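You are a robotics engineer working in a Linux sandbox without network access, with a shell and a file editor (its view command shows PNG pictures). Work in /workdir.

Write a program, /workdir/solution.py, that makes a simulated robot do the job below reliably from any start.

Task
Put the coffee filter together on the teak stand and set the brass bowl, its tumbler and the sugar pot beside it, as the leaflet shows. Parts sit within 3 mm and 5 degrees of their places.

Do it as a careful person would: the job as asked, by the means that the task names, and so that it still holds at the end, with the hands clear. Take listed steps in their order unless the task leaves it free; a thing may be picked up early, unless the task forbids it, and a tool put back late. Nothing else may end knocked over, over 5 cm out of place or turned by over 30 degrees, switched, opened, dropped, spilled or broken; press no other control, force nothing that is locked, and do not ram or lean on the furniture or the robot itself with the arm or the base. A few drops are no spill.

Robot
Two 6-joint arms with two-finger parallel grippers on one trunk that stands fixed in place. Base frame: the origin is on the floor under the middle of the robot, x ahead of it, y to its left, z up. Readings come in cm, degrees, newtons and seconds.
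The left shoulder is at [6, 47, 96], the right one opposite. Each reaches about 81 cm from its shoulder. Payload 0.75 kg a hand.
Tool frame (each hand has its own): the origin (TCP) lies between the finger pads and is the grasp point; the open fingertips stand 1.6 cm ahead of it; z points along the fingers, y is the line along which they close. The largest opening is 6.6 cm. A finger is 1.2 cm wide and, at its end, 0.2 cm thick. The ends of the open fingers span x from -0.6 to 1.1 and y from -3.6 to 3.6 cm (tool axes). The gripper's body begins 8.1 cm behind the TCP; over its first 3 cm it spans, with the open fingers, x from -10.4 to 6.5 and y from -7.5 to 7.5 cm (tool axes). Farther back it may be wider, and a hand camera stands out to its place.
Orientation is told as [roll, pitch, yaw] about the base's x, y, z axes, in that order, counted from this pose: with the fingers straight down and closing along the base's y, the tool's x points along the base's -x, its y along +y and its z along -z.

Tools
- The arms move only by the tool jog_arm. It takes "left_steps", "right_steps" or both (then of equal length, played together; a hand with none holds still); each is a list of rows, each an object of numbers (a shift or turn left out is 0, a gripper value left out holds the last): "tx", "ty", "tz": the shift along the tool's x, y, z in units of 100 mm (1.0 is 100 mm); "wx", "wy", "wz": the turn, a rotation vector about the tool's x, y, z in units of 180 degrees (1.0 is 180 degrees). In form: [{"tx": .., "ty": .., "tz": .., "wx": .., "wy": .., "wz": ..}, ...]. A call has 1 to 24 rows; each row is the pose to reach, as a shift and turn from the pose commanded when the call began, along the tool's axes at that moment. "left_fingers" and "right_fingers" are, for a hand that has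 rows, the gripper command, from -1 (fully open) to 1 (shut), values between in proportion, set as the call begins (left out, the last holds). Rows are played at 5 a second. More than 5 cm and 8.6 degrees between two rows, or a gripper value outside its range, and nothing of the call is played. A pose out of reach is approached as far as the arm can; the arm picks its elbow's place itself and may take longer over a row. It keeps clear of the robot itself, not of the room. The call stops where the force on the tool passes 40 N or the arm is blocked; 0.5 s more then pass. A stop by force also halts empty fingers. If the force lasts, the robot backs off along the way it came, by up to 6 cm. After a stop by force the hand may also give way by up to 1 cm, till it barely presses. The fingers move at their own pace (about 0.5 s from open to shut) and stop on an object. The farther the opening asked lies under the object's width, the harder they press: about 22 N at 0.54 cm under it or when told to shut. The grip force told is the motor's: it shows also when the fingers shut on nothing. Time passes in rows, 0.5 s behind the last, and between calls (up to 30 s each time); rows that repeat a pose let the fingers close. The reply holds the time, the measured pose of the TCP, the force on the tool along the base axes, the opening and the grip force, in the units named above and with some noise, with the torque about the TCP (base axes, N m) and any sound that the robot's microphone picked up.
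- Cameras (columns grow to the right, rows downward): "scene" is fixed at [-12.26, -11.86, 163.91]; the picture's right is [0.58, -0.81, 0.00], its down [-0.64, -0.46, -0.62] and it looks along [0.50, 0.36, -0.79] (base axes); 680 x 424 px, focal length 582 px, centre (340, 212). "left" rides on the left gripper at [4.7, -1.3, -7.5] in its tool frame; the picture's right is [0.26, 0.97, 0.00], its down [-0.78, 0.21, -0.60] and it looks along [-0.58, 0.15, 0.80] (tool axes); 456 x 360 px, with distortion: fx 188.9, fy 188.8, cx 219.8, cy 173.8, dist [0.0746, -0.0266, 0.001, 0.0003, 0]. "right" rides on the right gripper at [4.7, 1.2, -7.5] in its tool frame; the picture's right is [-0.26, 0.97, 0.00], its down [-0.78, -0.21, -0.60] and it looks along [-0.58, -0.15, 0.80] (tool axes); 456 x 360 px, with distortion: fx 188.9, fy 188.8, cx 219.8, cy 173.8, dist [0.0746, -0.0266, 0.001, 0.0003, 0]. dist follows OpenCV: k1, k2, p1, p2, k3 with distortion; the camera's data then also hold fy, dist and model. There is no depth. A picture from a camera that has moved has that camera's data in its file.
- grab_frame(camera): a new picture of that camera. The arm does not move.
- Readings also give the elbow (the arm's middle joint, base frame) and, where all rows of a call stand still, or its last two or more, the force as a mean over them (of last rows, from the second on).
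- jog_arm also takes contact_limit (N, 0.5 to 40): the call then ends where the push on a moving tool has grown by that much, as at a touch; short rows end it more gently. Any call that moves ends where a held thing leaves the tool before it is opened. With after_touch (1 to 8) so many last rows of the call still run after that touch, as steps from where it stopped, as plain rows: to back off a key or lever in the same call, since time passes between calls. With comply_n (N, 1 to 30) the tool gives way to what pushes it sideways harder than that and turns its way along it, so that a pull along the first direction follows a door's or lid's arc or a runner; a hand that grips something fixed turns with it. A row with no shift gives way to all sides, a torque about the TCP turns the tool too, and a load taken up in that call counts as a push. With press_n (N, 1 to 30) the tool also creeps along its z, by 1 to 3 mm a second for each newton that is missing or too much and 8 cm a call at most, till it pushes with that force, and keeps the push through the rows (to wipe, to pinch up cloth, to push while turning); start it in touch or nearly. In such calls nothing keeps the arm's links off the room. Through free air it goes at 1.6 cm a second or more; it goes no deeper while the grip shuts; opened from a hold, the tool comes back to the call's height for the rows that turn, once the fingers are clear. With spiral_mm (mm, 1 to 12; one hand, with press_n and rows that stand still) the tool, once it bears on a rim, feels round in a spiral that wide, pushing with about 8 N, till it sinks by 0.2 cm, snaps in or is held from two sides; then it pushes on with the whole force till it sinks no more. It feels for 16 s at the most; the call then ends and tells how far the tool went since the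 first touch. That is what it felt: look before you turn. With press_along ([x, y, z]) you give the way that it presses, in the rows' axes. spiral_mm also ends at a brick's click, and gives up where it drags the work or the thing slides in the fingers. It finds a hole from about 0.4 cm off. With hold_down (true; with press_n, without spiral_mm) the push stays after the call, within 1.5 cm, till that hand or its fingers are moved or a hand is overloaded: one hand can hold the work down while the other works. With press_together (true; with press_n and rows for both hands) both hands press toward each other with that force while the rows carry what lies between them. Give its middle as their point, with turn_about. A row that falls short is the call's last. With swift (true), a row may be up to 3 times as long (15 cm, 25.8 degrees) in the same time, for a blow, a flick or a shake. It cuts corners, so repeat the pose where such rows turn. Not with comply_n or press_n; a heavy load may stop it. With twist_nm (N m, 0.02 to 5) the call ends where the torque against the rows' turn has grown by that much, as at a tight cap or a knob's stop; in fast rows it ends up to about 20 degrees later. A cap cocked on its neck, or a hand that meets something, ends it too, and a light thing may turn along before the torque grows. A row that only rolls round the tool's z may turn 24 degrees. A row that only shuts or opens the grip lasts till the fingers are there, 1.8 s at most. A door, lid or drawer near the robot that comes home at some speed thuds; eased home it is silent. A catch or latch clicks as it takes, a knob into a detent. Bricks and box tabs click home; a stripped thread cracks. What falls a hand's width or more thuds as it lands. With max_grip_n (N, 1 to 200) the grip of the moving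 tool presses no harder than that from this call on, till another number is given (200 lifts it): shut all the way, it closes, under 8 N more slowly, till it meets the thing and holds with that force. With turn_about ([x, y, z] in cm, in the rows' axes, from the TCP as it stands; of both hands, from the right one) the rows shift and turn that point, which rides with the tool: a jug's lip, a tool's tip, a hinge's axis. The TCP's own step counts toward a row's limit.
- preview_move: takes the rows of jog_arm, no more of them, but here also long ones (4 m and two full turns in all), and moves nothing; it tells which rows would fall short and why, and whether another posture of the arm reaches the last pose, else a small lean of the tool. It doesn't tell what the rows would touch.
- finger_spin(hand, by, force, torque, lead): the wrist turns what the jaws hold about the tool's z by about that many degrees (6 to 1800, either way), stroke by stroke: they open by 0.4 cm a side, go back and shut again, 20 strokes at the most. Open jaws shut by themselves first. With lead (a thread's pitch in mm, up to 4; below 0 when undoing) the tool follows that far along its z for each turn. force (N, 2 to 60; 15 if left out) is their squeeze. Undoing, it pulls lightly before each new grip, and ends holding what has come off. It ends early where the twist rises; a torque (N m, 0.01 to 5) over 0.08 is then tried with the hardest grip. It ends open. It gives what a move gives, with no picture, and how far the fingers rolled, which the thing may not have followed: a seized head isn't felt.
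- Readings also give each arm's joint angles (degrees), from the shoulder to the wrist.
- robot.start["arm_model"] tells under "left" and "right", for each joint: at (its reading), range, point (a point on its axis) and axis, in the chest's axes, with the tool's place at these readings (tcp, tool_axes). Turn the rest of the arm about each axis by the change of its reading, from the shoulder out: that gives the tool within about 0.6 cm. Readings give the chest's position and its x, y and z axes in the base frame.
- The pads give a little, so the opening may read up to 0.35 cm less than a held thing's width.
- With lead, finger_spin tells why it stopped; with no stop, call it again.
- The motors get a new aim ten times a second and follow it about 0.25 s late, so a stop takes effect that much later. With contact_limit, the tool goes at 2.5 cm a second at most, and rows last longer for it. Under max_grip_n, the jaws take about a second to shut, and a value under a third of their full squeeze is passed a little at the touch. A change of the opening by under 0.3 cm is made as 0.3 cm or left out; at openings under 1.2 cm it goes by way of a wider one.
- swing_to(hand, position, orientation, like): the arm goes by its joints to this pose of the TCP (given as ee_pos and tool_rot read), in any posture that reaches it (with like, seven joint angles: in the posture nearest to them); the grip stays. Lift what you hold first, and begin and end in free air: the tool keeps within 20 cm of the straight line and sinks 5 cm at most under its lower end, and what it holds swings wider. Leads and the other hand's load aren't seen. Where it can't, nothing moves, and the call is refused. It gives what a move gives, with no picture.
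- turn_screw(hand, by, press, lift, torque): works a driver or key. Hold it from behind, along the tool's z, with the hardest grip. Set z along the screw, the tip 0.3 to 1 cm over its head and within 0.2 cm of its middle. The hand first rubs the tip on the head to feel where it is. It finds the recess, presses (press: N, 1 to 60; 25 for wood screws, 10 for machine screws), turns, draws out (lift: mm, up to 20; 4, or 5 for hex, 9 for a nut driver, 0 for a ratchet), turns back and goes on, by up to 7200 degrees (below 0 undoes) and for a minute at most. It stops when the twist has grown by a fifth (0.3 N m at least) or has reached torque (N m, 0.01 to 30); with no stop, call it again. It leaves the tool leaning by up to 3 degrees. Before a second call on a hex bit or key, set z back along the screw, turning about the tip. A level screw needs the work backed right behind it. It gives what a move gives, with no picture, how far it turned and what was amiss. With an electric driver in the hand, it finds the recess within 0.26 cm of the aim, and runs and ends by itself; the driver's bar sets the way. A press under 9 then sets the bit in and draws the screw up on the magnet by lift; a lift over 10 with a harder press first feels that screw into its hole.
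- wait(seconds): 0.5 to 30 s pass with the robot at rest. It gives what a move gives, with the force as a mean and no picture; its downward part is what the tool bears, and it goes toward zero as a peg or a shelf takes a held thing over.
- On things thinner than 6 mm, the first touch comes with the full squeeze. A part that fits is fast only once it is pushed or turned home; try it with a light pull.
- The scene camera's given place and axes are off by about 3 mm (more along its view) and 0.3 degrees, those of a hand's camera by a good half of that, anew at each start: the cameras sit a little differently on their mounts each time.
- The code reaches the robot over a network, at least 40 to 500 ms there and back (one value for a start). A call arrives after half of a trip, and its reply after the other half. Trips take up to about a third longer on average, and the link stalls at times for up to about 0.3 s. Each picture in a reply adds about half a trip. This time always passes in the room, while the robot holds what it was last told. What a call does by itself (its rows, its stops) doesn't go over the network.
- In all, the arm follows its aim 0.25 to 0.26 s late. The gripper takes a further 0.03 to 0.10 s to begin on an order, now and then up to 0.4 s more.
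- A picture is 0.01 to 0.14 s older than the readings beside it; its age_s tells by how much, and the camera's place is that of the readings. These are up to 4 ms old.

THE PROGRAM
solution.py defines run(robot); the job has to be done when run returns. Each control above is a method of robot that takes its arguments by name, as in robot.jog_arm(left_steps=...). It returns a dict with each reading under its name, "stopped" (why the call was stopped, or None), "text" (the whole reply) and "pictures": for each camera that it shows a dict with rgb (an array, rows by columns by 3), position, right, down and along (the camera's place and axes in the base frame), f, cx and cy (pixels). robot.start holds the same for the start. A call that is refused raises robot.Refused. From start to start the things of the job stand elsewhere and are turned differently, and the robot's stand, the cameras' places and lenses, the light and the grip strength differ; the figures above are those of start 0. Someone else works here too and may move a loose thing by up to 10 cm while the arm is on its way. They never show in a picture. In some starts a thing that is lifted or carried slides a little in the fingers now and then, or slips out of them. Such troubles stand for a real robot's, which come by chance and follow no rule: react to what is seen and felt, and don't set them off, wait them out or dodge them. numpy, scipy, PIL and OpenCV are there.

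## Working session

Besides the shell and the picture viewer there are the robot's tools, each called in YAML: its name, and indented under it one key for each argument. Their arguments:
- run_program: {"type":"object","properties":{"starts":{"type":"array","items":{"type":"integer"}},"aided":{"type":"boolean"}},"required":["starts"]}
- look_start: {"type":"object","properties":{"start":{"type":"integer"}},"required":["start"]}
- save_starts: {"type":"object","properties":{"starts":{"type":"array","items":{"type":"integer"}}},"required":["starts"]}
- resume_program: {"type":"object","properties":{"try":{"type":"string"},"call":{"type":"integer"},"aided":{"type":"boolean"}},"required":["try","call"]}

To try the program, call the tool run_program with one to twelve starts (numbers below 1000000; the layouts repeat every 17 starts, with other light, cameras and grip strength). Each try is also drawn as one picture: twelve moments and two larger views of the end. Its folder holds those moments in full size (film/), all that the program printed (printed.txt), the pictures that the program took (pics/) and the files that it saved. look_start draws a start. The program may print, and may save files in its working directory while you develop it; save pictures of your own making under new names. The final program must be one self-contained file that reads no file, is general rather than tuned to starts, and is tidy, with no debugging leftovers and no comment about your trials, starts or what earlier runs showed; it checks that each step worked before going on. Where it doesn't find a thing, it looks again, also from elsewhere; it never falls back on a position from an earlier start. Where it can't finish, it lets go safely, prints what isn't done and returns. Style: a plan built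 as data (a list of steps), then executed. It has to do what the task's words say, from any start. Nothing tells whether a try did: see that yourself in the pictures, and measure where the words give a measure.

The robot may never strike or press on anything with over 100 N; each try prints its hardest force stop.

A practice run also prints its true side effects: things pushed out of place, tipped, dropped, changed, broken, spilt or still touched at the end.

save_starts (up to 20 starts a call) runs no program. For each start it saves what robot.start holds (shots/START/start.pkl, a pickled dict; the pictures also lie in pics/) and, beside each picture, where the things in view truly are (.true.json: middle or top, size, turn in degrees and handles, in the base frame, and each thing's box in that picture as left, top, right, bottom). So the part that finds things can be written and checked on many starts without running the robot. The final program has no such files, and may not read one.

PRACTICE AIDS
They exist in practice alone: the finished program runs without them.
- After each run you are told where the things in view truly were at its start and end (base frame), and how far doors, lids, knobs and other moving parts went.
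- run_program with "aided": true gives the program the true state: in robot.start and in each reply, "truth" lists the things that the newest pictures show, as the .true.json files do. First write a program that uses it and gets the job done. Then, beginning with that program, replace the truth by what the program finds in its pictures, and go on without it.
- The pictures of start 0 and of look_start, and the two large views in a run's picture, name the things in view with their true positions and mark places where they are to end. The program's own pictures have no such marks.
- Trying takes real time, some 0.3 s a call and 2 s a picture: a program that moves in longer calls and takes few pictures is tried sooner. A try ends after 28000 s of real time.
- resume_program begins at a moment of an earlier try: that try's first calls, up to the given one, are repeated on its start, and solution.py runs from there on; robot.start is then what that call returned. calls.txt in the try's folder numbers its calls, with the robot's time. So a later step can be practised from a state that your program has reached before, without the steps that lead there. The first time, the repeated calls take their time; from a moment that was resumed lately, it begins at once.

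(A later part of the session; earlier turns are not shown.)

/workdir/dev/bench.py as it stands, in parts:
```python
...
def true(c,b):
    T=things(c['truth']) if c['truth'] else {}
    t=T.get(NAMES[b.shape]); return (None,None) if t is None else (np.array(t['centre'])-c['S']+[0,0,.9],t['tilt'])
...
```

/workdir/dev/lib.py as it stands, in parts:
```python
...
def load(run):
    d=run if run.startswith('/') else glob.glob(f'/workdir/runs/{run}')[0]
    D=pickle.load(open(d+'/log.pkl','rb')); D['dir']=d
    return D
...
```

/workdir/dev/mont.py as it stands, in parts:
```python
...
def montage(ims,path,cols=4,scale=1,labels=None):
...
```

run_program:
  starts: [246,247,248,249,250,251,252,253,254,255,256,257]

```text
start 246: the program ran to its end; ended at 416 s after 283 calls; force stops 0; side effects: none; picture: runs/037_start246/film.png
truly, at the start (base frame, cm): empty lower pot middle [47.1, 31.8, 79.0], turned -94.0 degrees; upper coffee pot middle [34.0, 30.8, 79.6], turned -90.0 degrees; coffee plunger middle [30.5, 22.8, 78.0], turned -33.0 degrees; filter lid middle [33.4, 11.4, 77.3], turned -71.0 degrees; brass bowl middle [45.0, -7.7, 78.0], turned -90.0 degrees; brass tumbler middle [33.8, 0.8, 79.7], turned -84.0 degrees; sugar pot middle [34.7, -7.8, 78.1], turned -156.0 degrees; tomato ketchup bottle flip lid middle [57.5, 15.0, 96.0], turned to -0.0 degrees (shut 0.0, open 150.0); cucumber round middle [35.8, -19.3, 77.5], turned 52.0 degrees; tomato round middle [43.2, -23.0, 77.6], turned 134.0 degrees; dial middle [56.0, 28.0, 80.8], turned to 0.0 degrees (shut 0.0, open 355.0); cucumber round middle [35.8, -26.8, 77.5], turned 115.0 degrees; teak coffee stand middle [45.5, 12.3, 76.9], turned -90.0 degrees; small steel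 dip bowl middle [56.2, -5.0, 77.8], turned 90.0 degrees; tomato ketchup bottle middle [57.5, 15.0, 85.8], turned 82.0 degrees; kitchen timer middle [56.0, 28.0, 77.7], turned 90.0 degrees
truly, at the end (base frame, cm): empty lower pot middle [45.4, 22.0, 80.0], turned -136.0 degrees; upper coffee pot middle [45.3, 22.0, 85.6], turned -132.0 degrees; filter lid middle [45.3, 22.0, 89.6], turned -64.0 degrees; brass bowl middle [45.4, 12.3, 79.0], turned 11.0 degrees; brass tumbler middle [45.5, 12.4, 81.1], turned -100.0 degrees; sugar pot middle [45.4, 2.6, 79.1], turned -129.0 degrees; leaflet middle [39.4, 58.5, 89.3], turned -90.0 degrees; cucumber round middle [35.8, -41.8, 77.5], turned 139.0 degrees; cucumber round middle [35.8, -34.2, 77.5], turned -11.0 degrees; tomato round middle [43.2, -38.0, 77.6], turned -83.0 degrees; cucumber round middle [35.8, -26.8, 77.5], turned 115.0 degrees; pale wooden board middle [39.5, -30.5, 76.6], turned -90.0 degrees; tomato round middle [43.2, -30.5, 77.6], turned 6.0 degrees; cucumber round middle [35.8, -19.3, 77.5], turned 52.0 degrees; tomato round middle [43.2, -23.0, 77.6], turned 134.0 degrees; tomato ketchup bottle flip lid middle [57.5, 15.0, 96.0], turned to -0.0 degrees (shut 0.0, open 150.0)
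truly, parts that move: tomato ketchup bottle flip lid turns from 0 (shut) to 150 (open) degrees: -0 at the start, -0 to -0 on the way, -0 at the end; dial turns from 0 (shut) to 355 (open) degrees: 0 at the start, 0 to 0 on the way, 0 at the end; lunch box lid turns from 0 (shut) to 105 (open) degrees: -0 at the start, -0 to -0 on the way, -0 at the end
All parts are in their places.

start 247: the program ran to its end; ended at 518 s after 314 calls; force stops 0; side effects: none; picture: runs/037_start247/film.png
truly, at the start (base frame, cm): empty lower pot middle [44.5, 30.8, 79.0], turned -90.0 degrees; upper coffee pot middle [30.5, 31.7, 79.6], turned 30.0 degrees; coffee plunger middle [33.1, 21.7, 78.0], turned -99.0 degrees; filter lid middle [31.9, 11.7, 77.3], turned -95.0 degrees; brass bowl middle [45.4, -9.3, 78.0], turned 90.0 degrees; brass tumbler middle [32.6, 1.3, 79.7], turned -83.0 degrees; sugar pot middle [32.2, -11.5, 78.1], turned -175.0 degrees; tomato ketchup bottle flip lid middle [57.5, 15.0, 96.0], turned to -0.0 degrees (shut 0.0, open 150.0); cucumber round middle [35.8, -19.3, 77.5], turned 52.0 degrees; tomato ketchup bottle middle [57.5, 15.0, 85.8], turned 82.0 degrees; cucumber round middle [35.8, -26.8, 77.5], turned 115.0 degrees; tomato round middle [43.2, -23.0, 77.6], turned 134.0 degrees; dial middle [56.0, 28.0, 80.8], turned to 0.0 degrees (shut 0.0, open 355.0); teak coffee stand middle [45.5, 12.3, 76.9], turned -90.0 degrees; kitchen timer middle [56.0, 28.0, 77.7], turned 90.0 degrees; small steel dip bowl middle [56.2, -5.0, 77.8], turned 90.0 degrees
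truly, at the end (base frame, cm): empty lower pot middle [45.5, 21.8, 80.0], turned -132.0 degrees; upper coffee pot middle [45.5, 21.8, 85.6], turned -12.0 degrees; filter lid middle [45.5, 21.8, 89.6], turned -107.0 degrees; brass bowl middle [45.5, 12.3, 79.0], turned 128.0 degrees; brass tumbler middle [45.5, 12.2, 81.1], turned -104.0 degrees; sugar pot middle [45.4, 2.6, 79.1], turned -114.0 degrees; cucumber round middle [35.8, -41.8, 77.5], turned 139.0 degrees; leaflet middle [39.4, 58.5, 89.3], turned -90.0 degrees; cucumber round middle [35.8, -34.2, 77.5], turned -11.0 degrees; tomato round middle [43.2, -38.0, 77.6], turned -83.0 degrees; cucumber round middle [35.8, -26.8, 77.5], turned 115.0 degrees; pale wooden board middle [39.5, -30.5, 76.6], turned -90.0 degrees; tomato round middle [43.2, -30.5, 77.6], turned 6.0 degrees; cucumber round middle [35.8, -19.3, 77.5], turned 52.0 degrees; tomato round middle [43.2, -23.0, 77.6], turned 134.0 degrees; tomato ketchup bottle flip lid middle [57.5, 15.0, 96.0], turned to -0.0 degrees (shut 0.0, open 150.0)
truly, parts that move: tomato ketchup bottle flip lid turns from 0 (shut) to 150 (open) degrees: -0 at the start, -0 to -0 on the way, -0 at the end; dial turns from 0 (shut) to 355 (open) degrees: 0 at the start, 0 to 0 on the way, 0 at the end; lunch box lid turns from 0 (shut) to 105 (open) degrees: -0 at the start, -0 to -0 on the way, -0 at the end
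Setback: the fingers did not close on the plunger
All parts are in their places.

start 248: the program ran to its end; ended at 642 s after 429 calls; force stops 0; side effects: none; picture: runs/037_start248/film.png
truly, at the start (base frame, cm): empty lower pot middle [50.9, 37.4, 79.0], turned -115.0 degrees; upper coffee pot middle [36.7, 35.3, 79.6], turned 149.0 degrees; coffee plunger middle [36.3, 25.8, 78.0], turned -97.0 degrees; filter lid middle [36.6, 17.7, 77.3], turned 92.0 degrees; brass bowl middle [50.0, -2.7, 78.0], turned -90.0 degrees; brass tumbler middle [36.3, 9.7, 79.7], turned -89.0 degrees; sugar pot middle [35.2, -1.0, 78.1], turned 73.0 degrees; cucumber round middle [40.8, -14.2, 77.5], turned 52.0 degrees; tomato round middle [48.2, -18.0, 77.6], turned 134.0 degrees; cucumber round middle [40.8, -21.7, 77.5], turned 115.0 degrees; tomato ketchup bottle flip lid middle [62.5, 20.0, 96.0], turned to -0.0 degrees (shut 0.0, open 150.0); teak coffee stand middle [50.5, 17.3, 76.9], turned -90.0 degrees; small steel dip bowl middle [61.2, 0.0, 77.8], turned 90.0 degrees; pale wooden board middle [44.5, -25.5, 76.6], turned -90.0 degrees; cucumber round middle [40.8, -29.2, 77.5], turned -11.0 degrees; dial middle [61.0, 33.0, 80.8], turned to 0.0 degrees (shut 0.0, open 355.0)
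truly, at the end (base frame, cm): empty lower pot middle [50.5, 26.8, 80.0], turned -158.0 degrees; upper coffee pot middle [50.5, 26.8, 85.6], turned 131.0 degrees; filter lid middle [50.6, 26.8, 89.6], turned -40.0 degrees; brass bowl middle [50.5, 17.3, 79.0], turned -9.0 degrees; brass tumbler middle [50.5, 17.2, 81.1], turned 102.0 degrees; sugar pot middle [50.5, 7.6, 79.1], turned 84.0 degrees; cucumber round middle [40.8, -36.8, 77.5], turned 139.0 degrees; leaflet middle [44.3, 63.5, 89.3], turned -90.0 degrees; tomato round middle [48.2, -32.9, 77.6], turned -83.0 degrees; cucumber round middle [40.8, -21.7, 77.5], turned 115.0 degrees; pale wooden board middle [44.5, -25.5, 76.6], turned -90.0 degrees; tomato round middle [48.2, -25.5, 77.6], turned 6.0 degrees
truly, parts that move: tomato ketchup bottle flip lid turns from 0 (shut) to 150 (open) degrees: -0 at the start, -0 to -0 on the way, -0 at the end; dial turns from 0 (shut) to 355 (open) degrees: 0 at the start, 0 to 0 on the way, 0 at the end; lunch box lid turns from 0 (shut) to 105 (open) degrees: -0 at the start, -0 to -0 on the way, -0 at the end
Setback: the lid does not go into its seat
Setback: the brass tumbler cannot be seated as it is held
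Setback: the brass tumbler is not where it was
All parts are in their places.

start 249: the program ran to its end; ended at 538 s after 357 calls; force stops 0; side effects: none; picture: runs/037_start249/film.png
truly, at the start (base frame, cm): empty lower pot middle [54.1, 21.4, 79.0], turned -89.0 degrees; upper coffee pot middle [44.0, 20.8, 79.6], turned -90.0 degrees; coffee plunger middle [42.0, 10.6, 78.0], turned -98.0 degrees; filter lid middle [44.2, 2.6, 77.3], turned -94.0 degrees; brass bowl middle [55.0, -17.7, 78.0], turned -90.0 degrees; brass tumbler middle [44.3, -5.9, 79.7], turned -85.0 degrees; sugar pot middle [45.0, -16.3, 78.1], turned -171.0 degrees; cucumber round middle [45.8, -29.3, 77.5], turned 52.0 degrees; teak coffee stand middle [55.5, 2.3, 76.9], turned -90.0 degrees; tomato ketchup bottle flip lid middle [67.5, 5.0, 96.0], turned to -0.0 degrees (shut 0.0, open 150.0); dial middle [66.0, 18.0, 80.8], turned to 0.0 degrees (shut 0.0, open 355.0); cucumber round middle [45.8, -36.8, 77.5], turned 115.0 degrees; tomato ketchup bottle middle [67.5, 5.0, 85.8], turned 82.0 degrees; kitchen timer middle [66.0, 18.0, 77.7], turned 90.0 degrees; leaflet middle [49.4, 48.5, 89.3], turned -90.0 degrees; tomato round middle [53.2, -33.0, 77.6], turned 134.0 degrees
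truly, at the end (base frame, cm): empty lower pot middle [55.2, 12.0, 80.0], turned -144.0 degrees; upper coffee pot middle [55.2, 12.0, 85.6], turned -125.0 degrees; filter lid middle [55.2, 12.0, 89.6], turned -98.0 degrees; brass bowl middle [55.4, 2.4, 79.0], turned -61.0 degrees; brass tumbler middle [55.4, 2.4, 81.1], turned -60.0 degrees; sugar pot middle [55.4, -7.3, 79.1], turned -152.0 degrees; cucumber round middle [45.8, -44.2, 77.5], turned -11.0 degrees; cucumber round middle [45.8, -36.8, 77.5], turned 115.0 degrees; cucumber round middle [45.8, -51.8, 77.5], turned 139.0 degrees; leaflet middle [51.9, 48.1, 89.3], turned -80.0 degrees; pale wooden board middle [49.5, -40.5, 76.6], turned -90.0 degrees; tomato round middle [53.2, -40.5, 77.6], turned 6.0 degrees; tomato round middle [53.2, -48.0, 77.6], turned -83.0 degrees; tomato round middle [53.2, -33.0, 77.6], turned 134.0 degrees
truly, parts that move: tomato ketchup bottle flip lid turns from 0 (shut) to 150 (open) degrees: -0 at the start, -0 to -0 on the way, -0 at the end; dial turns from 0 (shut) to 355 (open) degrees: 0 at the start, 0 to 0 on the way, 0 at the end; lunch box lid turns from 0 (shut) to 105 (open) degrees: -0 at the start, -0 to -0 on the way, -0 at the end; sandwich press switch turns from -7 (shut) to 7 (open) degrees: -7 at the start, -7 to -7 on the way, -7 at the end
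Setback: the lower pot is not where it was
All parts are in their places.

start 250: the program ran to its end; ended at 404 s after 264 calls; force stops 0; side effects: none; picture: runs/037_start250/film.png
truly, at the start (base frame, cm): empty lower pot middle [49.4, 36.5, 79.0], turned -102.0 degrees; upper coffee pot middle [36.9, 34.0, 79.6], turned -4.0 degrees; coffee plunger middle [36.6, 25.7, 78.0], turned -156.0 degrees; filter lid middle [37.4, 17.8, 77.3], turned -89.0 degrees; brass bowl middle [50.0, -2.7, 78.0], turned -90.0 degrees; brass tumbler middle [38.3, 8.6, 79.7], turned -73.0 degrees; sugar pot middle [35.8, -5.3, 78.1], turned 43.0 degrees; cucumber round middle [40.8, -14.3, 77.5], turned 52.0 degrees; cucumber round middle [40.8, -21.8, 77.5], turned 115.0 degrees; tomato round middle [48.2, -18.0, 77.6], turned 134.0 degrees; tomato ketchup bottle flip lid middle [62.5, 20.0, 96.0], turned to -0.0 degrees (shut 0.0, open 150.0); teak coffee stand middle [50.5, 17.3, 76.9], turned -90.0 degrees; dial middle [61.0, 33.0, 80.8], turned to 0.0 degrees (shut 0.0, open 355.0); small steel dip bowl middle [61.2, 0.0, 77.8], turned 90.0 degrees; pale wooden board middle [44.5, -25.5, 76.6], turned -90.0 degrees; tomato ketchup bottle middle [62.5, 20.0, 85.8], turned 82.0 degrees
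truly, at the end (base frame, cm): empty lower pot middle [50.4, 26.8, 80.0], turned -145.0 degrees; upper coffee pot middle [50.4, 26.8, 85.6], turned -47.0 degrees; filter lid middle [50.4, 26.8, 89.6], turned -73.0 degrees; brass bowl middle [50.4, 17.3, 79.0], turned -12.0 degrees; brass tumbler middle [50.5, 17.2, 81.1], turned -95.0 degrees; sugar pot middle [50.4, 7.7, 79.1], turned 73.0 degrees; cucumber round middle [40.8, -36.8, 77.5], turned 139.0 degrees; cucumber round middle [40.8, -29.2, 77.5], turned -11.0 degrees; leaflet middle [44.4, 63.5, 89.3], turned -90.0 degrees; tomato round middle [48.2, -33.0, 77.6], turned -83.0 degrees; cucumber round middle [40.8, -21.8, 77.5], turned 115.0 degrees; pale wooden board middle [44.5, -25.5, 76.6], turned -90.0 degrees; tomato round middle [48.2, -25.5, 77.6], turned 6.0 degrees
truly, parts that move: tomato ketchup bottle flip lid turns from 0 (shut) to 150 (open) degrees: -0 at the start, -0 to -0 on the way, -0 at the end; dial turns from 0 (shut) to 355 (open) degrees: 0 at the start, 0 to 0 on the way, 0 at the end; lunch box lid turns from 0 (shut) to 105 (open) degrees: -0 at the start, -0 to -0 on the way, -0 at the end
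All parts are in their places.

start 251: the program ran to its end; ended at 444 s after 293 calls; force stops 0; side effects: none; picture: runs/037_start251/film.png
truly, at the start (base frame, cm): empty lower pot middle [48.8, 37.1, 79.0], turned -83.0 degrees; upper coffee pot middle [39.4, 35.3, 79.6], turned -87.0 degrees; coffee plunger middle [37.3, 27.2, 78.0], turned -53.0 degrees; filter lid middle [36.9, 16.4, 77.3], turned -81.0 degrees; brass bowl middle [50.0, -2.7, 78.0], turned -90.0 degrees; brass tumbler middle [38.6, 5.6, 79.7], turned -112.0 degrees; sugar pot middle [37.5, -5.7, 78.1], turned -150.0 degrees; cucumber round middle [40.8, -14.2, 77.5], turned 52.0 degrees; cucumber round middle [40.8, -21.7, 77.5], turned 115.0 degrees; tomato round middle [48.2, -18.0, 77.6], turned 134.0 degrees; tomato ketchup bottle flip lid middle [62.5, 20.0, 96.0], turned to -0.0 degrees (shut 0.0, open 150.0); pale wooden board middle [44.5, -25.5, 76.6], turned -90.0 degrees; tomato round middle [48.2, -25.5, 77.6], turned 6.0 degrees; teak coffee stand middle [50.5, 17.3, 76.9], turned -90.0 degrees; cucumber round middle [40.8, -29.2, 77.5], turned -11.0 degrees; small steel dip bowl middle [61.2, 0.0, 77.8], turned 90.0 degrees
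truly, at the end (base frame, cm): empty lower pot middle [50.4, 26.9, 80.0], turned -128.0 degrees; upper coffee pot middle [50.4, 26.8, 85.6], turned -152.0 degrees; filter lid middle [50.4, 26.8, 89.6], turned -104.0 degrees; brass bowl middle [50.5, 17.2, 79.0], turned -3.0 degrees; brass tumbler middle [50.5, 17.2, 81.1], turned -146.0 degrees; sugar pot middle [50.4, 7.8, 79.1], turned -122.0 degrees; cucumber round middle [40.8, -36.8, 77.5], turned 139.0 degrees; leaflet middle [44.6, 63.8, 89.3], turned -91.0 degrees; tomato round middle [48.2, -32.9, 77.6], turned -83.0 degrees; cucumber round middle [40.8, -21.7, 77.5], turned 115.0 degrees; pale wooden board middle [44.5, -25.5, 76.6], turned -90.0 degrees; tomato round middle [48.2, -25.5, 77.6], turned 6.0 degrees
truly, parts that move: tomato ketchup bottle flip lid turns from 0 (shut) to 150 (open) degrees: -0 at the start, -0 to -0 on the way, -0 at the end; dial turns from 0 (shut) to 355 (open) degrees: 0 at the start, 0 to 0 on the way, 0 at the end; lunch box lid turns from 0 (shut) to 105 (open) degrees: -0 at the start, -0 to -0 on the way, -0 at the end
All parts are in their places.

start 252: the program ran to its end; ended at 449 s after 273 calls; force stops 0; side effects: none; picture: runs/037_start252/film.png
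truly, at the start (base frame, cm): empty lower pot middle [44.8, 21.1, 79.0], turned -97.0 degrees; upper coffee pot middle [34.5, 21.0, 79.6], turned -93.0 degrees; coffee plunger middle [32.5, 13.8, 78.0], turned -93.0 degrees; filter lid middle [34.3, 4.4, 77.3], turned 103.0 degrees; brass bowl middle [44.7, -18.2, 78.0], turned 89.0 degrees; brass tumbler middle [31.2, -5.5, 79.7], turned -25.0 degrees; sugar pot middle [32.3, -15.5, 78.1], turned 165.0 degrees; tomato ketchup bottle flip lid middle [57.5, 5.0, 96.0], turned to -0.0 degrees (shut 0.0, open 150.0); teak coffee stand middle [45.5, 2.3, 76.9], turned -90.0 degrees; dial middle [56.0, 18.0, 80.8], turned to 0.0 degrees (shut 0.0, open 355.0); tomato ketchup bottle middle [57.5, 5.0, 85.8], turned 82.0 degrees; kitchen timer middle [56.0, 18.0, 77.7], turned 90.0 degrees; cucumber round middle [35.8, -29.3, 77.5], turned 52.0 degrees; leaflet middle [39.4, 48.5, 89.3], turned -90.0 degrees; cucumber round middle [35.8, -36.8, 77.5], turned 115.0 degrees; tomato round middle [43.2, -33.0, 77.6], turned 134.0 degrees
truly, at the end (base frame, cm): empty lower pot middle [45.4, 11.8, 80.0], turned -140.0 degrees; upper coffee pot middle [45.4, 11.8, 85.6], turned -136.0 degrees; filter lid middle [45.5, 11.9, 89.6], turned 91.0 degrees; brass bowl middle [45.6, 2.2, 79.0], turned 86.0 degrees; brass tumbler middle [45.6, 2.1, 81.1], turned -65.0 degrees; sugar pot middle [45.6, -7.3, 79.1], turned -169.0 degrees; leaflet middle [39.4, 48.5, 89.3], turned -90.0 degrees; cucumber round middle [35.8, -44.2, 77.5], turned -11.0 degrees; cucumber round middle [35.8, -36.8, 77.5], turned 115.0 degrees; cucumber round middle [35.8, -51.8, 77.5], turned 139.0 degrees; pale wooden board middle [39.5, -40.5,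 76.6], turned -90.0 degrees; cucumber round middle [35.8, -29.3, 77.5], turned 52.0 degrees; tomato round middle [43.2, -40.5, 77.6], turned 6.0 degrees; tomato round middle [43.2, -48.0, 77.6], turned -83.0 degrees; tomato round middle [43.2, -33.0, 77.6], turned 134.0 degrees; steel bowl of green chutney middle [57.2, -40.0, 78.2], turned 90.0 degrees
truly, parts that move: tomato ketchup bottle flip lid turns from 0 (shut) to 150 (open) degrees: -0 at the start, -0 to -0 on the way, -0 at the end; dial turns from 0 (shut) to 355 (open) degrees: 0 at the start, 0 to 0 on the way, 0 at the end; lunch box lid turns from 0 (shut) to 105 (open) degrees: -0 at the start, -0 to -0 on the way, -0 at the end
All parts are in their places.

start 253: the program ran to its end; ended at 547 s after 319 calls; force stops 0; side effects: none; picture: runs/037_start253/film.png
truly, at the start (base frame, cm): empty lower pot middle [44.8, 22.5, 79.0], turned -87.0 degrees; upper coffee pot middle [31.2, 21.9, 79.6], turned -138.0 degrees; coffee plunger middle [29.6, 12.6, 78.0], turned 160.0 degrees; filter lid middle [32.7, 1.7, 77.3], turned -99.0 degrees; brass bowl middle [43.6, -18.1, 78.0], turned -88.0 degrees; brass tumbler middle [32.5, -7.8, 79.7], turned -109.0 degrees; sugar pot middle [32.7, -17.0, 78.1], turned -89.0 degrees; cucumber round middle [35.8, -29.3, 77.5], turned 52.0 degrees; teak coffee stand middle [45.5, 2.3, 76.9], turned -90.0 degrees; tomato ketchup bottle flip lid middle [57.5, 5.0, 96.0], turned to -0.0 degrees (shut 0.0, open 150.0); tomato round middle [43.2, -33.0, 77.6], turned 134.0 degrees; small steel dip bowl middle [56.2, -15.0, 77.8], turned 90.0 degrees; cucumber round middle [35.8, -36.8, 77.5], turned 115.0 degrees; tomato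 ketchup bottle middle [57.5, 5.0, 85.8], turned 82.0 degrees; dial middle [56.0, 18.0, 80.8], turned to 0.0 degrees (shut 0.0, open 355.0); tiny steel salt bowl middle [59.8, -4.5, 77.4], turned 90.0 degrees
truly, at the end (base frame, cm): empty lower pot middle [45.5, 11.9, 80.0], turned -140.0 degrees; upper coffee pot middle [45.5, 11.9, 85.6], turned 170.0 degrees; filter lid middle [45.6, 11.9, 89.6], turned -112.0 degrees; brass bowl middle [45.6, 2.4, 79.0], turned -107.0 degrees; brass tumbler middle [45.6, 2.2, 81.1], turned -123.0 degrees; sugar pot middle [45.5, -7.3, 79.1], turned -64.0 degrees; leaflet middle [39.4, 48.5, 89.3], turned -90.0 degrees; cucumber round middle [35.8, -44.2, 77.5], turned -11.0 degrees; cucumber round middle [35.8, -36.8, 77.5], turned 115.0 degrees; cucumber round middle [35.8, -51.8, 77.5], turned 139.0 degrees; cucumber round middle [35.8, -29.3, 77.5], turned 52.0 degrees; pale wooden board middle [39.5, -40.5, 76.6], turned -90.0 degrees; tomato round middle [43.2, -40.5, 77.6], turned 6.0 degrees; tomato round middle [43.2, -48.0, 77.6], turned -83.0 degrees; tomato round middle [43.2, -33.0, 77.6], turned 134.0 degrees
truly, parts that move: tomato ketchup bottle flip lid turns from 0 (shut) to 150 (open) degrees: -0 at the start, -0 to -0 on the way, -0 at the end; dial turns from 0 (shut) to 355 (open) degrees: 0 at the start, 0 to 0 on the way, 0 at the end; lunch box lid turns from 0 (shut) to 105 (open) degrees: -0 at the start, -0 to -0 on the way, -0 at the end
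Setback: the plunger is not where it was
All parts are in their places.

start 254: the program ran to its end; ended at 777 s after 461 calls; force stops 0; side effects: none; picture: runs/037_start254/film.png
truly, at the start (base frame, cm): empty lower pot middle [53.7, 22.5, 79.0], turned -85.0 degrees; upper coffee pot middle [44.0, 20.8, 79.6], turned -90.0 degrees; coffee plunger middle [45.4, 12.7, 78.0], turned -86.0 degrees; filter lid middle [40.2, 3.2, 77.3], turned -172.0 degrees; brass bowl middle [55.9, -17.8, 78.0], turned -89.0 degrees; brass tumbler middle [42.1, -10.1, 79.7], turned -103.0 degrees; sugar pot middle [42.2, -18.9, 78.1], turned 73.0 degrees; cucumber round middle [45.8, -29.3, 77.5], turned 52.0 degrees; tomato ketchup bottle flip lid middle [67.5, 5.0, 96.0], turned to -0.0 degrees (shut 0.0, open 150.0); teak coffee stand middle [55.5, 2.3, 76.9], turned -90.0 degrees; cucumber round middle [45.8, -36.8, 77.5], turned 115.0 degrees; tomato ketchup bottle middle [67.5, 5.0, 85.8], turned 82.0 degrees; dial middle [66.0, 18.0, 80.8], turned to 0.0 degrees (shut 0.0, open 355.0); tomato round middle [53.2, -33.0, 77.6], turned 134.0 degrees; kitchen timer middle [66.0, 18.0, 77.7], turned 90.0 degrees; pale wooden board middle [49.5, -40.5, 76.6], turned -90.0 degrees
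truly, at the end (base frame, cm): empty lower pot middle [55.4, 12.0, 80.0], turned -142.0 degrees; upper coffee pot middle [55.4, 12.0, 85.6], turned -125.0 degrees; filter lid middle [55.5, 12.0, 89.6], turned -159.0 degrees; brass bowl middle [55.5, 2.3, 79.0], turned -61.0 degrees; brass tumbler middle [55.5, 2.4, 81.1], turned -99.0 degrees; sugar pot middle [55.5, -7.2, 79.1], turned 92.0 degrees; leaflet middle [49.4, 48.5, 89.3], turned -90.0 degrees; cucumber round middle [45.8, -44.2, 77.5], turned -11.0 degrees; cucumber round middle [45.8, -36.8, 77.5], turned 115.0 degrees; cucumber round middle [45.8, -51.8, 77.5], turned 139.0 degrees; cucumber round middle [45.8, -29.3, 77.5], turned 52.0 degrees; pale wooden board middle [49.5, -40.5, 76.6], turned -90.0 degrees; tomato round middle [53.2, -40.5, 77.6], turned 6.0 degrees; tomato round middle [53.2, -48.0, 77.6], turned -83.0 degrees; tomato round middle [53.2, -33.0, 77.6], turned 134.0 degrees
truly, parts that move: tomato ketchup bottle flip lid turns from 0 (shut) to 150 (open) degrees: -0 at the start, -0 to -0 on the way, -0 at the end; dial turns from 0 (shut) to 355 (open) degrees: 0 at the start, 0 to 0 on the way, 0 at the end; lunch box lid turns from 0 (shut) to 105 (open) degrees: -0 at the start, -0 to -0 on the way, -0 at the end
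Setback: the left arm was stopped: stopped in row 6 (left hand): the held thing left the tool; the commanded pose is now the measured one
Setback: the left arm was stopped: stopped in row 5 (left hand): the held thing left the tool; the commanded pose is now the measured one
Setback: the brass tumbler cannot be seated as it is held
Setback: the brass tumbler does not sit right
All parts are in their places.

start 255: the program ran to its end; ended at 362 s after 258 calls; force stops 0; side effects: none; picture: runs/037_start255/film.png
truly, at the start (base frame, cm): empty lower pot middle [49.4, 37.9, 79.0], turned -92.0 degrees; upper coffee pot middle [37.1, 35.2, 79.6], turned -159.0 degrees; coffee plunger middle [38.7, 25.5, 78.0], turned -96.0 degrees; filter lid middle [39.0, 18.1, 77.3], turned -90.0 degrees; brass bowl middle [50.3, -3.5, 78.0], turned -90.0 degrees; brass tumbler middle [36.7, 10.2, 79.7], turned -91.0 degrees; sugar pot middle [36.8, -0.6, 78.1], turned 114.0 degrees; tomato ketchup bottle flip lid middle [62.5, 20.0, 96.0], turned to -0.0 degrees (shut 0.0, open 150.0); cucumber round middle [40.8, -14.2, 77.5], turned 52.0 degrees; dial middle [61.0, 33.0, 80.8], turned to 0.0 degrees (shut 0.0, open 355.0); cucumber round middle [40.8, -21.7, 77.5], turned 115.0 degrees; tomato ketchup bottle middle [62.5, 20.0, 85.8], turned 82.0 degrees; tomato round middle [48.2, -18.0, 77.6], turned 134.0 degrees; teak coffee stand middle [50.5, 17.3, 76.9], turned -90.0 degrees; kitchen timer middle [61.0, 33.0, 77.7], turned 90.0 degrees; leaflet middle [44.3, 63.5, 89.3], turned -90.0 degrees
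truly, at the end (base frame, cm): empty lower pot middle [50.4, 27.0, 80.0], turned -116.0 degrees; upper coffee pot middle [50.4, 27.0, 85.6], turned 137.0 degrees; filter lid middle [50.4, 27.0, 89.6], turned -33.0 degrees; brass bowl middle [50.5, 17.2, 79.0], turned -4.0 degrees; brass tumbler middle [50.4, 17.3, 81.1], turned -112.0 degrees; sugar pot middle [50.3, 7.8, 79.1], turned 134.0 degrees; cucumber round middle [40.8, -36.8, 77.5], turned 139.0 degrees; cucumber round middle [40.8, -29.2, 77.5], turned -11.0 degrees; leaflet middle [44.3, 63.5, 89.3], turned -90.0 degrees; tomato round middle [48.2, -32.9, 77.6], turned -83.0 degrees; cucumber round middle [40.8, -21.7, 77.5], turned 115.0 degrees; pale wooden board middle [44.5, -25.5, 76.6], turned -90.0 degrees; tomato round middle [48.2, -25.5, 77.6], turned 6.0 degrees
truly, parts that move: tomato ketchup bottle flip lid turns from 0 (shut) to 150 (open) degrees: -0 at the start, -0 to -0 on the way, -0 at the end; dial turns from 0 (shut) to 355 (open) degrees: 0 at the start, 0 to 0 on the way, 0 at the end; lunch box lid turns from 0 (shut) to 105 (open) degrees: -0 at the start, -0 to -0 on the way, -0 at the end
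All parts are in their places.

start 256: the program ran to its end; ended at 394 s after 289 calls; force stops 0; side effects: none; picture: runs/037_start256/film.png
truly, at the start (base frame, cm): empty lower pot middle [50.0, 36.9, 79.0], turned -80.0 degrees; upper coffee pot middle [37.0, 36.0, 79.6], turned 112.0 degrees; coffee plunger middle [36.0, 27.1, 78.0], turned -99.0 degrees; filter lid middle [38.1, 16.8, 77.3], turned -103.0 degrees; brass bowl middle [50.3, -4.1, 78.0], turned 93.0 degrees; brass tumbler middle [35.9, 7.8, 79.7], turned -91.0 degrees; sugar pot middle [37.2, -0.6, 78.1], turned 15.0 degrees; cucumber round middle [40.8, -14.2, 77.5], turned 52.0 degrees; cucumber round middle [40.8, -21.7, 77.5], turned 115.0 degrees; tomato round middle [48.2, -18.0, 77.6], turned 134.0 degrees; teak coffee stand middle [50.5, 17.3, 76.9], turned -90.0 degrees; pale wooden board middle [44.5, -25.5, 76.6], turned -90.0 degrees; small steel dip bowl middle [61.2, 0.0, 77.8], turned 90.0 degrees; tomato round middle [48.2, -25.5, 77.6], turned 6.0 degrees; tomato ketchup bottle flip lid middle [62.5, 20.0, 96.0], turned to -0.0 degrees (shut 0.0, open 150.0); cucumber round middle [40.8, -29.2, 77.5], turned -11.0 degrees
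truly, at the end (base frame, cm): empty lower pot middle [50.6, 27.0, 80.0], turned -113.0 degrees; upper coffee pot middle [50.6, 27.0, 85.6], turned 70.0 degrees; filter lid middle [50.6, 26.9, 89.6], turned -113.0 degrees; brass bowl middle [50.4, 17.3, 79.0], turned -175.0 degrees; brass tumbler middle [50.5, 17.3, 81.1], turned -126.0 degrees; sugar pot middle [50.4, 7.7, 79.1], turned 24.0 degrees; cucumber round middle [40.8, -36.8, 77.5], turned 139.0 degrees; cucumber round middle [40.8, -29.2, 77.5], turned -11.0 degrees; leaflet middle [44.3, 63.5, 89.3], turned -90.0 degrees; tomato round middle [48.2, -32.9, 77.6], turned -83.0 degrees; cucumber round middle [40.8, -21.7, 77.5], turned 115.0 degrees; pale wooden board middle [44.5, -25.5, 76.6], turned -90.0 degrees; tomato round middle [48.2, -25.5, 77.6], turned 6.0 degrees
truly, parts that move: tomato ketchup bottle flip lid turns from 0 (shut) to 150 (open) degrees: -0 at the start, -0 to -0 on the way, -0 at the end; dial turns from 0 (shut) to 355 (open) degrees: 0 at the start, 0 to 0 on the way, 0 at the end; lunch box lid turns from 0 (shut) to 105 (open) degrees: -0 at the start, -0 to -0 on the way, -0 at the end
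All parts are in their places.

start 257: the program ran to its end; ended at 512 s after 296 calls; force stops 0; side effects: none; picture: runs/037_start257/film.png
truly, at the start (base frame, cm): empty lower pot middle [47.0, 36.3, 79.0], turned -94.0 degrees; upper coffee pot middle [39.0, 35.8, 79.6], turned -90.0 degrees; coffee plunger middle [37.7, 27.5, 78.0], turned -72.0 degrees; filter lid middle [32.6, 17.5, 77.3], turned -122.0 degrees; brass bowl middle [48.9, -4.1, 78.0], turned -80.0 degrees; brass tumbler middle [36.9, 6.8, 79.7], turned -6.0 degrees; sugar pot middle [37.1, -1.8, 78.1], turned -24.0 degrees; cucumber round middle [40.8, -14.3, 77.5], turned 52.0 degrees; cucumber round middle [40.8, -21.8, 77.5], turned 115.0 degrees; tomato round middle [48.2, -18.0, 77.6], turned 134.0 degrees; tomato ketchup bottle flip lid middle [62.5, 20.0, 96.0], turned to -0.0 degrees (shut 0.0, open 150.0); pale wooden board middle [44.5, -25.5, 76.6], turned -90.0 degrees; leaflet middle [44.4, 63.5, 89.3], turned -90.0 degrees; tomato round middle [48.2, -25.5, 77.6], turned 6.0 degrees; dial middle [61.0, 33.0, 80.8], turned to 0.0 degrees (shut 0.0, open 355.0); cucumber round middle [40.8, -29.2, 77.5], turned -11.0 degrees
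truly, at the end (base frame, cm): empty lower pot middle [50.5, 27.0, 80.0], turned 130.0 degrees; upper coffee pot middle [50.6, 26.9, 85.6], turned -134.0 degrees; filter lid middle [50.6, 26.9, 89.6], turned -127.0 degrees; brass bowl middle [50.4, 17.2, 79.0], turned 10.0 degrees; brass tumbler middle [50.5, 17.2, 81.1], turned -26.0 degrees; sugar pot middle [50.4, 7.7, 79.1], turned -5.0 degrees; cucumber round middle [40.8, -36.8, 77.5], turned 139.0 degrees; leaflet middle [44.4, 63.5, 89.3], turned -90.0 degrees; tomato round middle [48.2, -33.0, 77.6], turned -83.0 degrees; cucumber round middle [40.8, -21.8, 77.5], turned 115.0 degrees; pale wooden board middle [44.5, -25.5, 76.6], turned -90.0 degrees; tomato round middle [48.2, -25.5, 77.6], turned 6.0 degrees
truly, parts that move: tomato ketchup bottle flip lid turns from 0 (shut) to 150 (open) degrees: -0 at the start, -0 to -0 on the way, -0 at the end; dial turns from 0 (shut) to 355 (open) degrees: 0 at the start, 0 to 0 on the way, 0 at the end; lunch box lid turns from 0 (shut) to 105 (open) degrees: -0 at the start, -0 to -0 on the way, -0 at the end
All parts are in their places.
```

View /workdir/runs/037_start249/film.png

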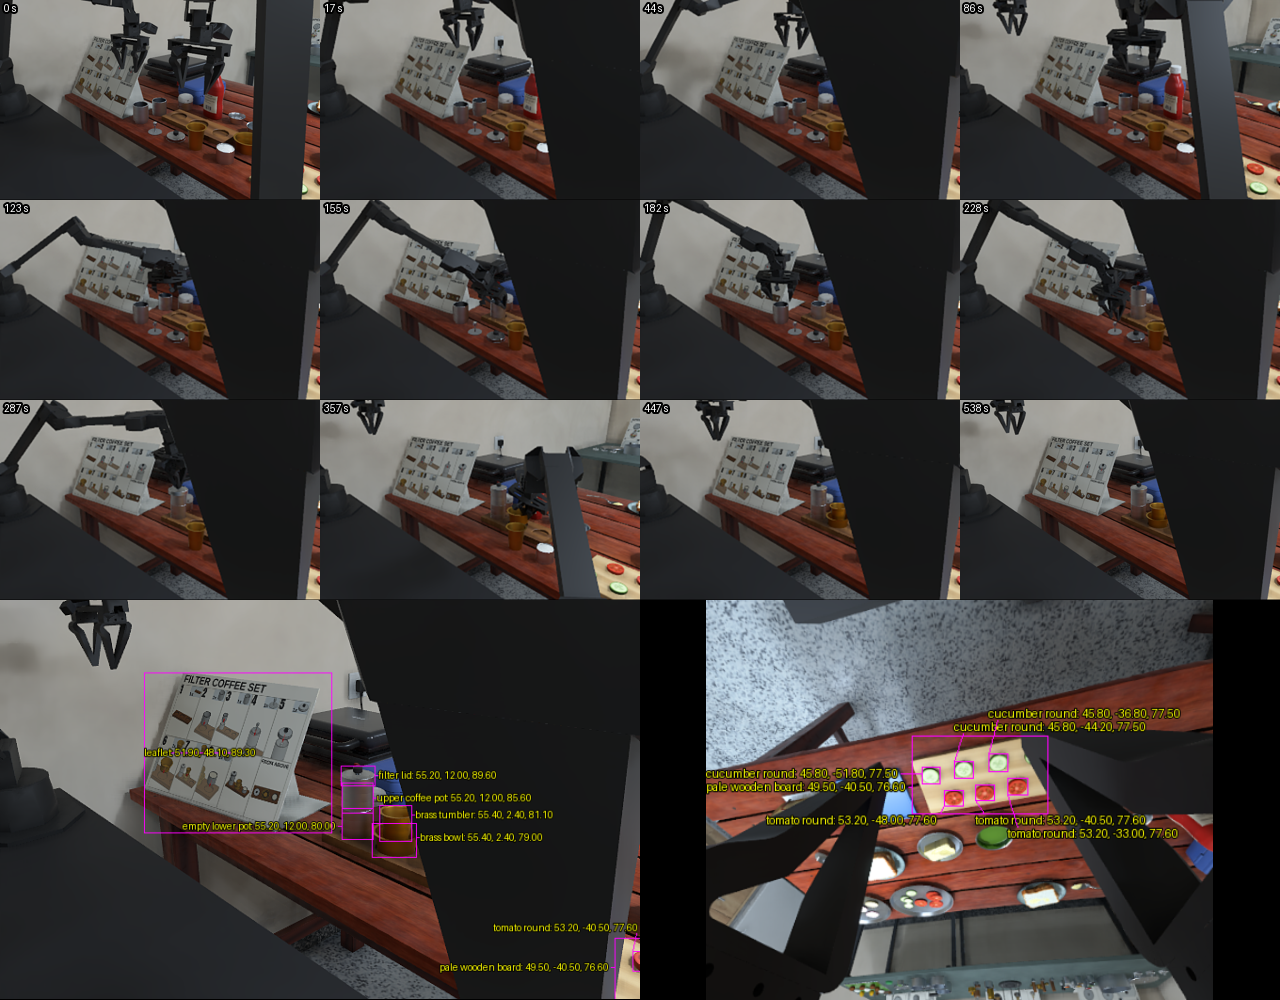

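```bash
cd /workdir; ls runs/037_start249 runs/037_start249/film; ls runs/037_start249/pics | head -12; head -c 600 runs/037_start249/pics/$(ls runs/037_start249/pics | grep json | sed -n 8p); echo; cat dev/multi.py; cat dev/mont.py; head -5 runs/037_start249/calls.txt
```

```text
runs/037_start249:
calls.txt
film
film.png
pics
printed.txt
solution.py

runs/037_start249/film:
00_0s.png
01_17s.png
02_44s.png
03_86s.png
04_123s.png
05_155s.png
06_182s.png
07_228s.png
08_287s.png
09_357s.png
10_447s.png
11_538s.png
000_left.json
000_left.png
000_right.json
000_right.png
000_scene.json
000_scene.png
007_scene.json
007_scene.png
011_left.json
011_left.png
018_right.json
018_right.png
{"position": [41.88, 14.84, 113.48], "right": [-0.2558, 0.9667, 0.0047], "down": [0.7784, 0.2031, 0.5939], "along": [0.5733, 0.1556, -0.8044], "f": 188.9, "cx": 219.8, "cy": 173.8, "fy": 188.8, "dist": [0.0746, -0.0266, 0.001, 0.0003, 0], "model": "radial", "age_s": 0.096}
"""python multi.py run/call[:box] ... -> pics/crop.png"""
from lib import *
ims=[]; labels=[]
for a in sys.argv[1:]:
    r,a=a.split('/'); D=load(r); i,_,b=a.partition(':'); im=pic_data(D,int(i)-1)['rgb']
    if b:
        x0,y0,x1,y1=map(int,b.split(',')); im=im[y0:y1,x0:x1]
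    s=min(570/im.shape[1],450/im.shape[0])
    im=cv2.resize(((im/255.)**.6*255).astype('uint8'),None,fx=s,fy=s,interpolation=cv2.INTER_CUBIC)
    o=np.zeros((450,570,3),'uint8'); o[:im.shape[0],:im.shape[1]]=im; ims.append(o); labels.append(r[4:]+'/'+i)
montage(ims,'/workdir/pics/crop.png',cols=3 if len(ims)>4 else 2,labels=labels)
import sys,pickle,numpy as np,cv2
sys.path.insert(0,'/workdir/dev')
def montage(ims,path,cols=4,scale=1,labels=None):
    ims=[cv2.resize(i,None,fx=scale,fy=scale,interpolation=cv2.INTER_CUBIC) if scale!=1 else i.copy() for i in ims]
    h=max(i.shape[0] for i in ims);w=max(i.shape[1] for i in ims)
    W=np.zeros((h*((len(ims)+cols-1)//cols),w*cols,3),np.uint8)
    for k,i in enumerate(ims):
        i=np.ascontiguousarray(i)
        if labels: cv2.putText(i,str(labels[k]),(4,16),0,0.5,(0,255,255),1)
        W[h*(k//cols):h*(k//cols)+i.shape[0],w*(k%cols):w*(k%cols)+i.shape[1]]=i
    cv2.imwrite(path,W[...,::-1])
1 0.8 s swing_to
2 5.3 s jog_arm
3 6.1 s swing_to
4 10.5 s jog_arm
5 10.6 s grab_frame
```

```bash
cd /workdir; export OMP_NUM_THREADS=1 OPENBLAS_NUM_THREADS=1; cat > dev/pl.py <<'E'
"""python pl.py 'GLOB': for each pure run, the last close pictures over the filter stack before the lid goes on"""
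import sys,glob,json,re
from lib import *
S={**dict.fromkeys((0,1,2,3,5,10,12,13),(50.5,17.25)),**dict.fromkeys((4,6,7,14,15),(45.5,2.25)),8:(45.5,12.25),9:(45.5,12.25),11:(55.5,2.25),16:(55.5,2.25)}
ims=[];labels=[]
for d in sorted(glob.glob('/workdir/runs/'+sys.argv[1])):
    s=np.array(S[int(d.split('start')[1])%17]); top=np.r_[s+[0,9.6],89.2]
    rows=[]
    for f in sorted(glob.glob(d+'/pics/*_[lr]*.json'),key=lambda f:int(f.split('/')[-1].split('_')[0])):
        j=json.load(open(f)); rows.append((f,j,np.linalg.norm(np.array(j['position'])-top)))
    # visits to the stack: runs of pictures taken within 15 cm of its top
    visits=[];cur=[]
    for r in rows:
        if r[2]<15.5: cur.append(r)
        elif cur: visits.append(cur); cur=[]
    print(d[-8:],[(v[0][0].split('/')[-1][:3],v[-1][0].split('/')[-1][:3],round(v[-1][1]['position'][2]-76,1)) for v in visits])
E
python dev/pl.py '037_*'; python - <<'E'
import json,glob
for f in glob.glob('/workdir/shots/*/pics/*scene.true.json')[:3]+glob.glob('/workdir/shots/11/pics/*.true.json'):
    t=json.load(open(f)); t=t['things'] if isinstance(t,dict) else t
    for x in t:
        if x['name'] in('leaflet','teak coffee stand'): print(f[15:],x)
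E
```

```text
start246 [('026', '061', 14.2), ('083', '114', 21.2), ('139', '153', 21.3), ('180', '190', 23.5), ('260', '272', 17.9)]
start247 [('026', '060', 15.2), ('082', '099', 20.6), ('132', '142', 12.1), ('151', '167', 21.7), ('192', '203', 23.7), ('285', '297', 18.1)]
start248 [('025', '066', 13.7), ('085', '112', 21.9), ('137', '151', 21.9), ('176', '223', 24.6), ('232', '232', 12.7), ('281', '292', 23.4), ('414', '423', 17.7)]
start249 [('032', '032', 14.7), ('058', '115', 12.5), ('136', '155', 21.3), ('177', '195', 21.5), ('221', '237', 23.7), ('271', '282', 9.4), ('314', '331', 16.5)]
start250 [('026', '059', 14.9), ('082', '098', 21.7), ('122', '136', 21.5), ('163', '173', 23.6), ('240', '251', 17.9)]
start251 [('026', '065', 13.9), ('086', '109', 22.2), ('140', '151', 22.8), ('177', '192', 23.7), ('266', '279', 15.9)]
start252 [('026', '059', 15.0), ('079', '098', 21.3), ('122', '141', 21.3), ('164', '175', 23.6), ('203', '217', 14.5), ('240', '263', 18.4)]
start253 [('028', '067', 13.8), ('090', '111', 20.1), ('157', '184', 21.6), ('209', '223', 23.7), ('255', '268', 14.0), ('292', '307', 16.9)]
start254 [('026', '067', 14.2), ('086', '106', 21.1), ('158', '158', 12.5), ('167', '198', 22.1), ('264', '277', 24.2), ('312', '318', 9.7), ('403', '429', 17.5), ('434', '459', 17.4)]
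start255 [('025', '059', 12.8), ('081', '098', 21.4), ('121', '136', 21.3), ('161', '171', 23.3), ('237', '247', 17.4)]
start256 [('032', '069', 14.0), ('088', '109', 20.5), ('134', '157', 21.3), ('180', '199', 23.5), ('265', '278', 18.7)]
start257 [('027', '067', 14.5), ('088', '124', 21.4), ('148', '172', 21.7), ('200', '212', 23.6), ('278', '289', 18.0)]
3/pics/000_scene.true.json {'name': 'teak coffee stand', 'centre': [50.5, 17.3, 76.9], 'size': [28.0, 10.0, 1.8], 'yaw': -90.0, 'tilt': 0, 'foot_top_z': [76.0, 77.8], 'box': [334, 255, 502, 321]}
8/pics/000_scene.true.json {'name': 'teak coffee stand', 'centre': [45.5, 12.3, 76.9], 'size': [28.0, 10.0, 1.8], 'yaw': -90.0, 'tilt': 0, 'foot_top_z': [76.0, 77.8], 'box': [323, 267, 490, 327]}
5/pics/000_scene.true.json {'name': 'teak coffee stand', 'centre': [50.5, 17.3, 76.9], 'size': [28.0, 10.0, 1.8], 'yaw': -90.0, 'tilt': 0, 'foot_top_z': [76.0, 77.8], 'box': [324, 248, 483, 318]}
11/pics/000_scene.true.json {'name': 'teak coffee stand', 'centre': [55.5, 2.3, 76.9], 'size': [28.0, 10.0, 1.8], 'yaw': -90.0, 'tilt': 0, 'foot_top_z': [76.0, 77.8], 'box': [353, 200, 427, 268]}
11/pics/000_right.true.json {'name': 'teak coffee stand', 'centre': [55.5, 2.3, 76.9], 'size': [28.0, 10.0, 1.8], 'yaw': -90.0, 'tilt': 0, 'foot_top_z': [76.0, 77.8], 'box': [258, 118, 453, 203]}
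11/pics/000_left.true.json {'name': 'teak coffee stand', 'centre': [55.5, 2.3, 76.9], 'size': [28.0, 10.0, 1.8], 'yaw': -90.0, 'tilt': 0, 'foot_top_z': [76.0, 77.8], 'box': [131, 153, 217, 209]}
```

```bash
cd /workdir; export OMP_NUM_THREADS=1 OPENBLAS_NUM_THREADS=1; cat > dev/pm.py <<'E'
"""python pm.py run_start/pic[:box] ... : raw pictures by file number -> pics/crop.png"""
import sys,glob
from mont import *
ims=[];labels=[]
for a in sys.argv[1:]:
    r,n=a.split('/'); n,_,b=n.partition(':')
    f=[f for f in glob.glob(f'/workdir/runs/{r}/pics/*.png') if int(f.split('/')[-1].split('_')[0])==int(n)][0]
    im=cv2.imread(f)[...,::-1]
    if b:
        x0,y0,x1,y1=map(int,b.split(',')); im=im[y0:y1,x0:x1]
    s=min(380/im.shape[1],300/im.shape[0])
    ims.append(cv2.resize(((im/255.)**.55*255).astype('uint8'),None,fx=s,fy=s,interpolation=cv2.INTER_CUBIC)); labels.append(r[-3:]+'/'+n)
montage(ims,'/workdir/pics/crop.png',cols=4,labels=labels)
E
B=110,70,380,290; python dev/pm.py $(for p in 246/153 247/167 248/151 249/195 250/136 251/151 252/141 253/184 254/198 255/136 256/157 257/172; do echo 037_start$p:$B; done); grep -h -o '{"name": "leaflet"[^}]*}' -r shots/*/pics/*.true.json | sort | uniq | head -4; python - <<'E'
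import json,glob
n=0
for f in sorted(glob.glob('/workdir/shots/*/pics/*.true.json')):
    t=json.load(open(f)); t=t['things'] if isinstance(t,dict) else t
    for x in t:
        if x['name']=='leaflet' and n<3: print(f[15:],x); n+=1
E
```

```text
{"name": "leaflet", "centre": [39.6, 48.7, 89.3], "size": [42.0, 19.3, 26.5], "yaw": -89.0, "tilt": 0, "foot_top_z": [76.0, 102.5], "box": [141, 17, 319, 224]}
{"name": "leaflet", "centre": [39.6, 48.7, 89.3], "size": [42.0, 19.3, 26.5], "yaw": -89.0, "tilt": 0, "foot_top_z": [76.0, 102.5], "box": [252, 66, 462, 269]}
{"name": "leaflet", "centre": [39.6, 48.7, 89.3], "size": [42.0, 19.3, 26.5], "yaw": -89.0, "tilt": 0, "foot_top_z": [76.0, 102.5], "box": [454, 100, 462, 122]}
{"name": "leaflet", "centre": [44.4, 63.5, 89.3], "size": [42.0, 19.3, 26.5], "yaw": -90.0, "tilt": 0, "foot_top_z": [76.0, 102.5], "box": [110, 0, 308, 206]}
0/pics/000_left.true.json {'name': 'leaflet', 'centre': [44.4, 63.5, 89.3], 'size': [42.0, 19.3, 26.5], 'yaw': -90.0, 'tilt': 0, 'foot_top_z': [76.0, 102.5], 'box': [212, 80, 462, 332]}
0/pics/000_right.true.json {'name': 'leaflet', 'centre': [44.4, 63.5, 89.3], 'size': [42.0, 19.3, 26.5], 'yaw': -90.0, 'tilt': 0, 'foot_top_z': [76.0, 102.5]}
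0/pics/000_scene.true.json {'name': 'leaflet', 'centre': [44.4, 63.5, 89.3], 'size': [42.0, 19.3, 26.5], 'yaw': -90.0, 'tilt': 0, 'foot_top_z': [76.0, 102.5], 'box': [110, 0, 308, 206]}
```

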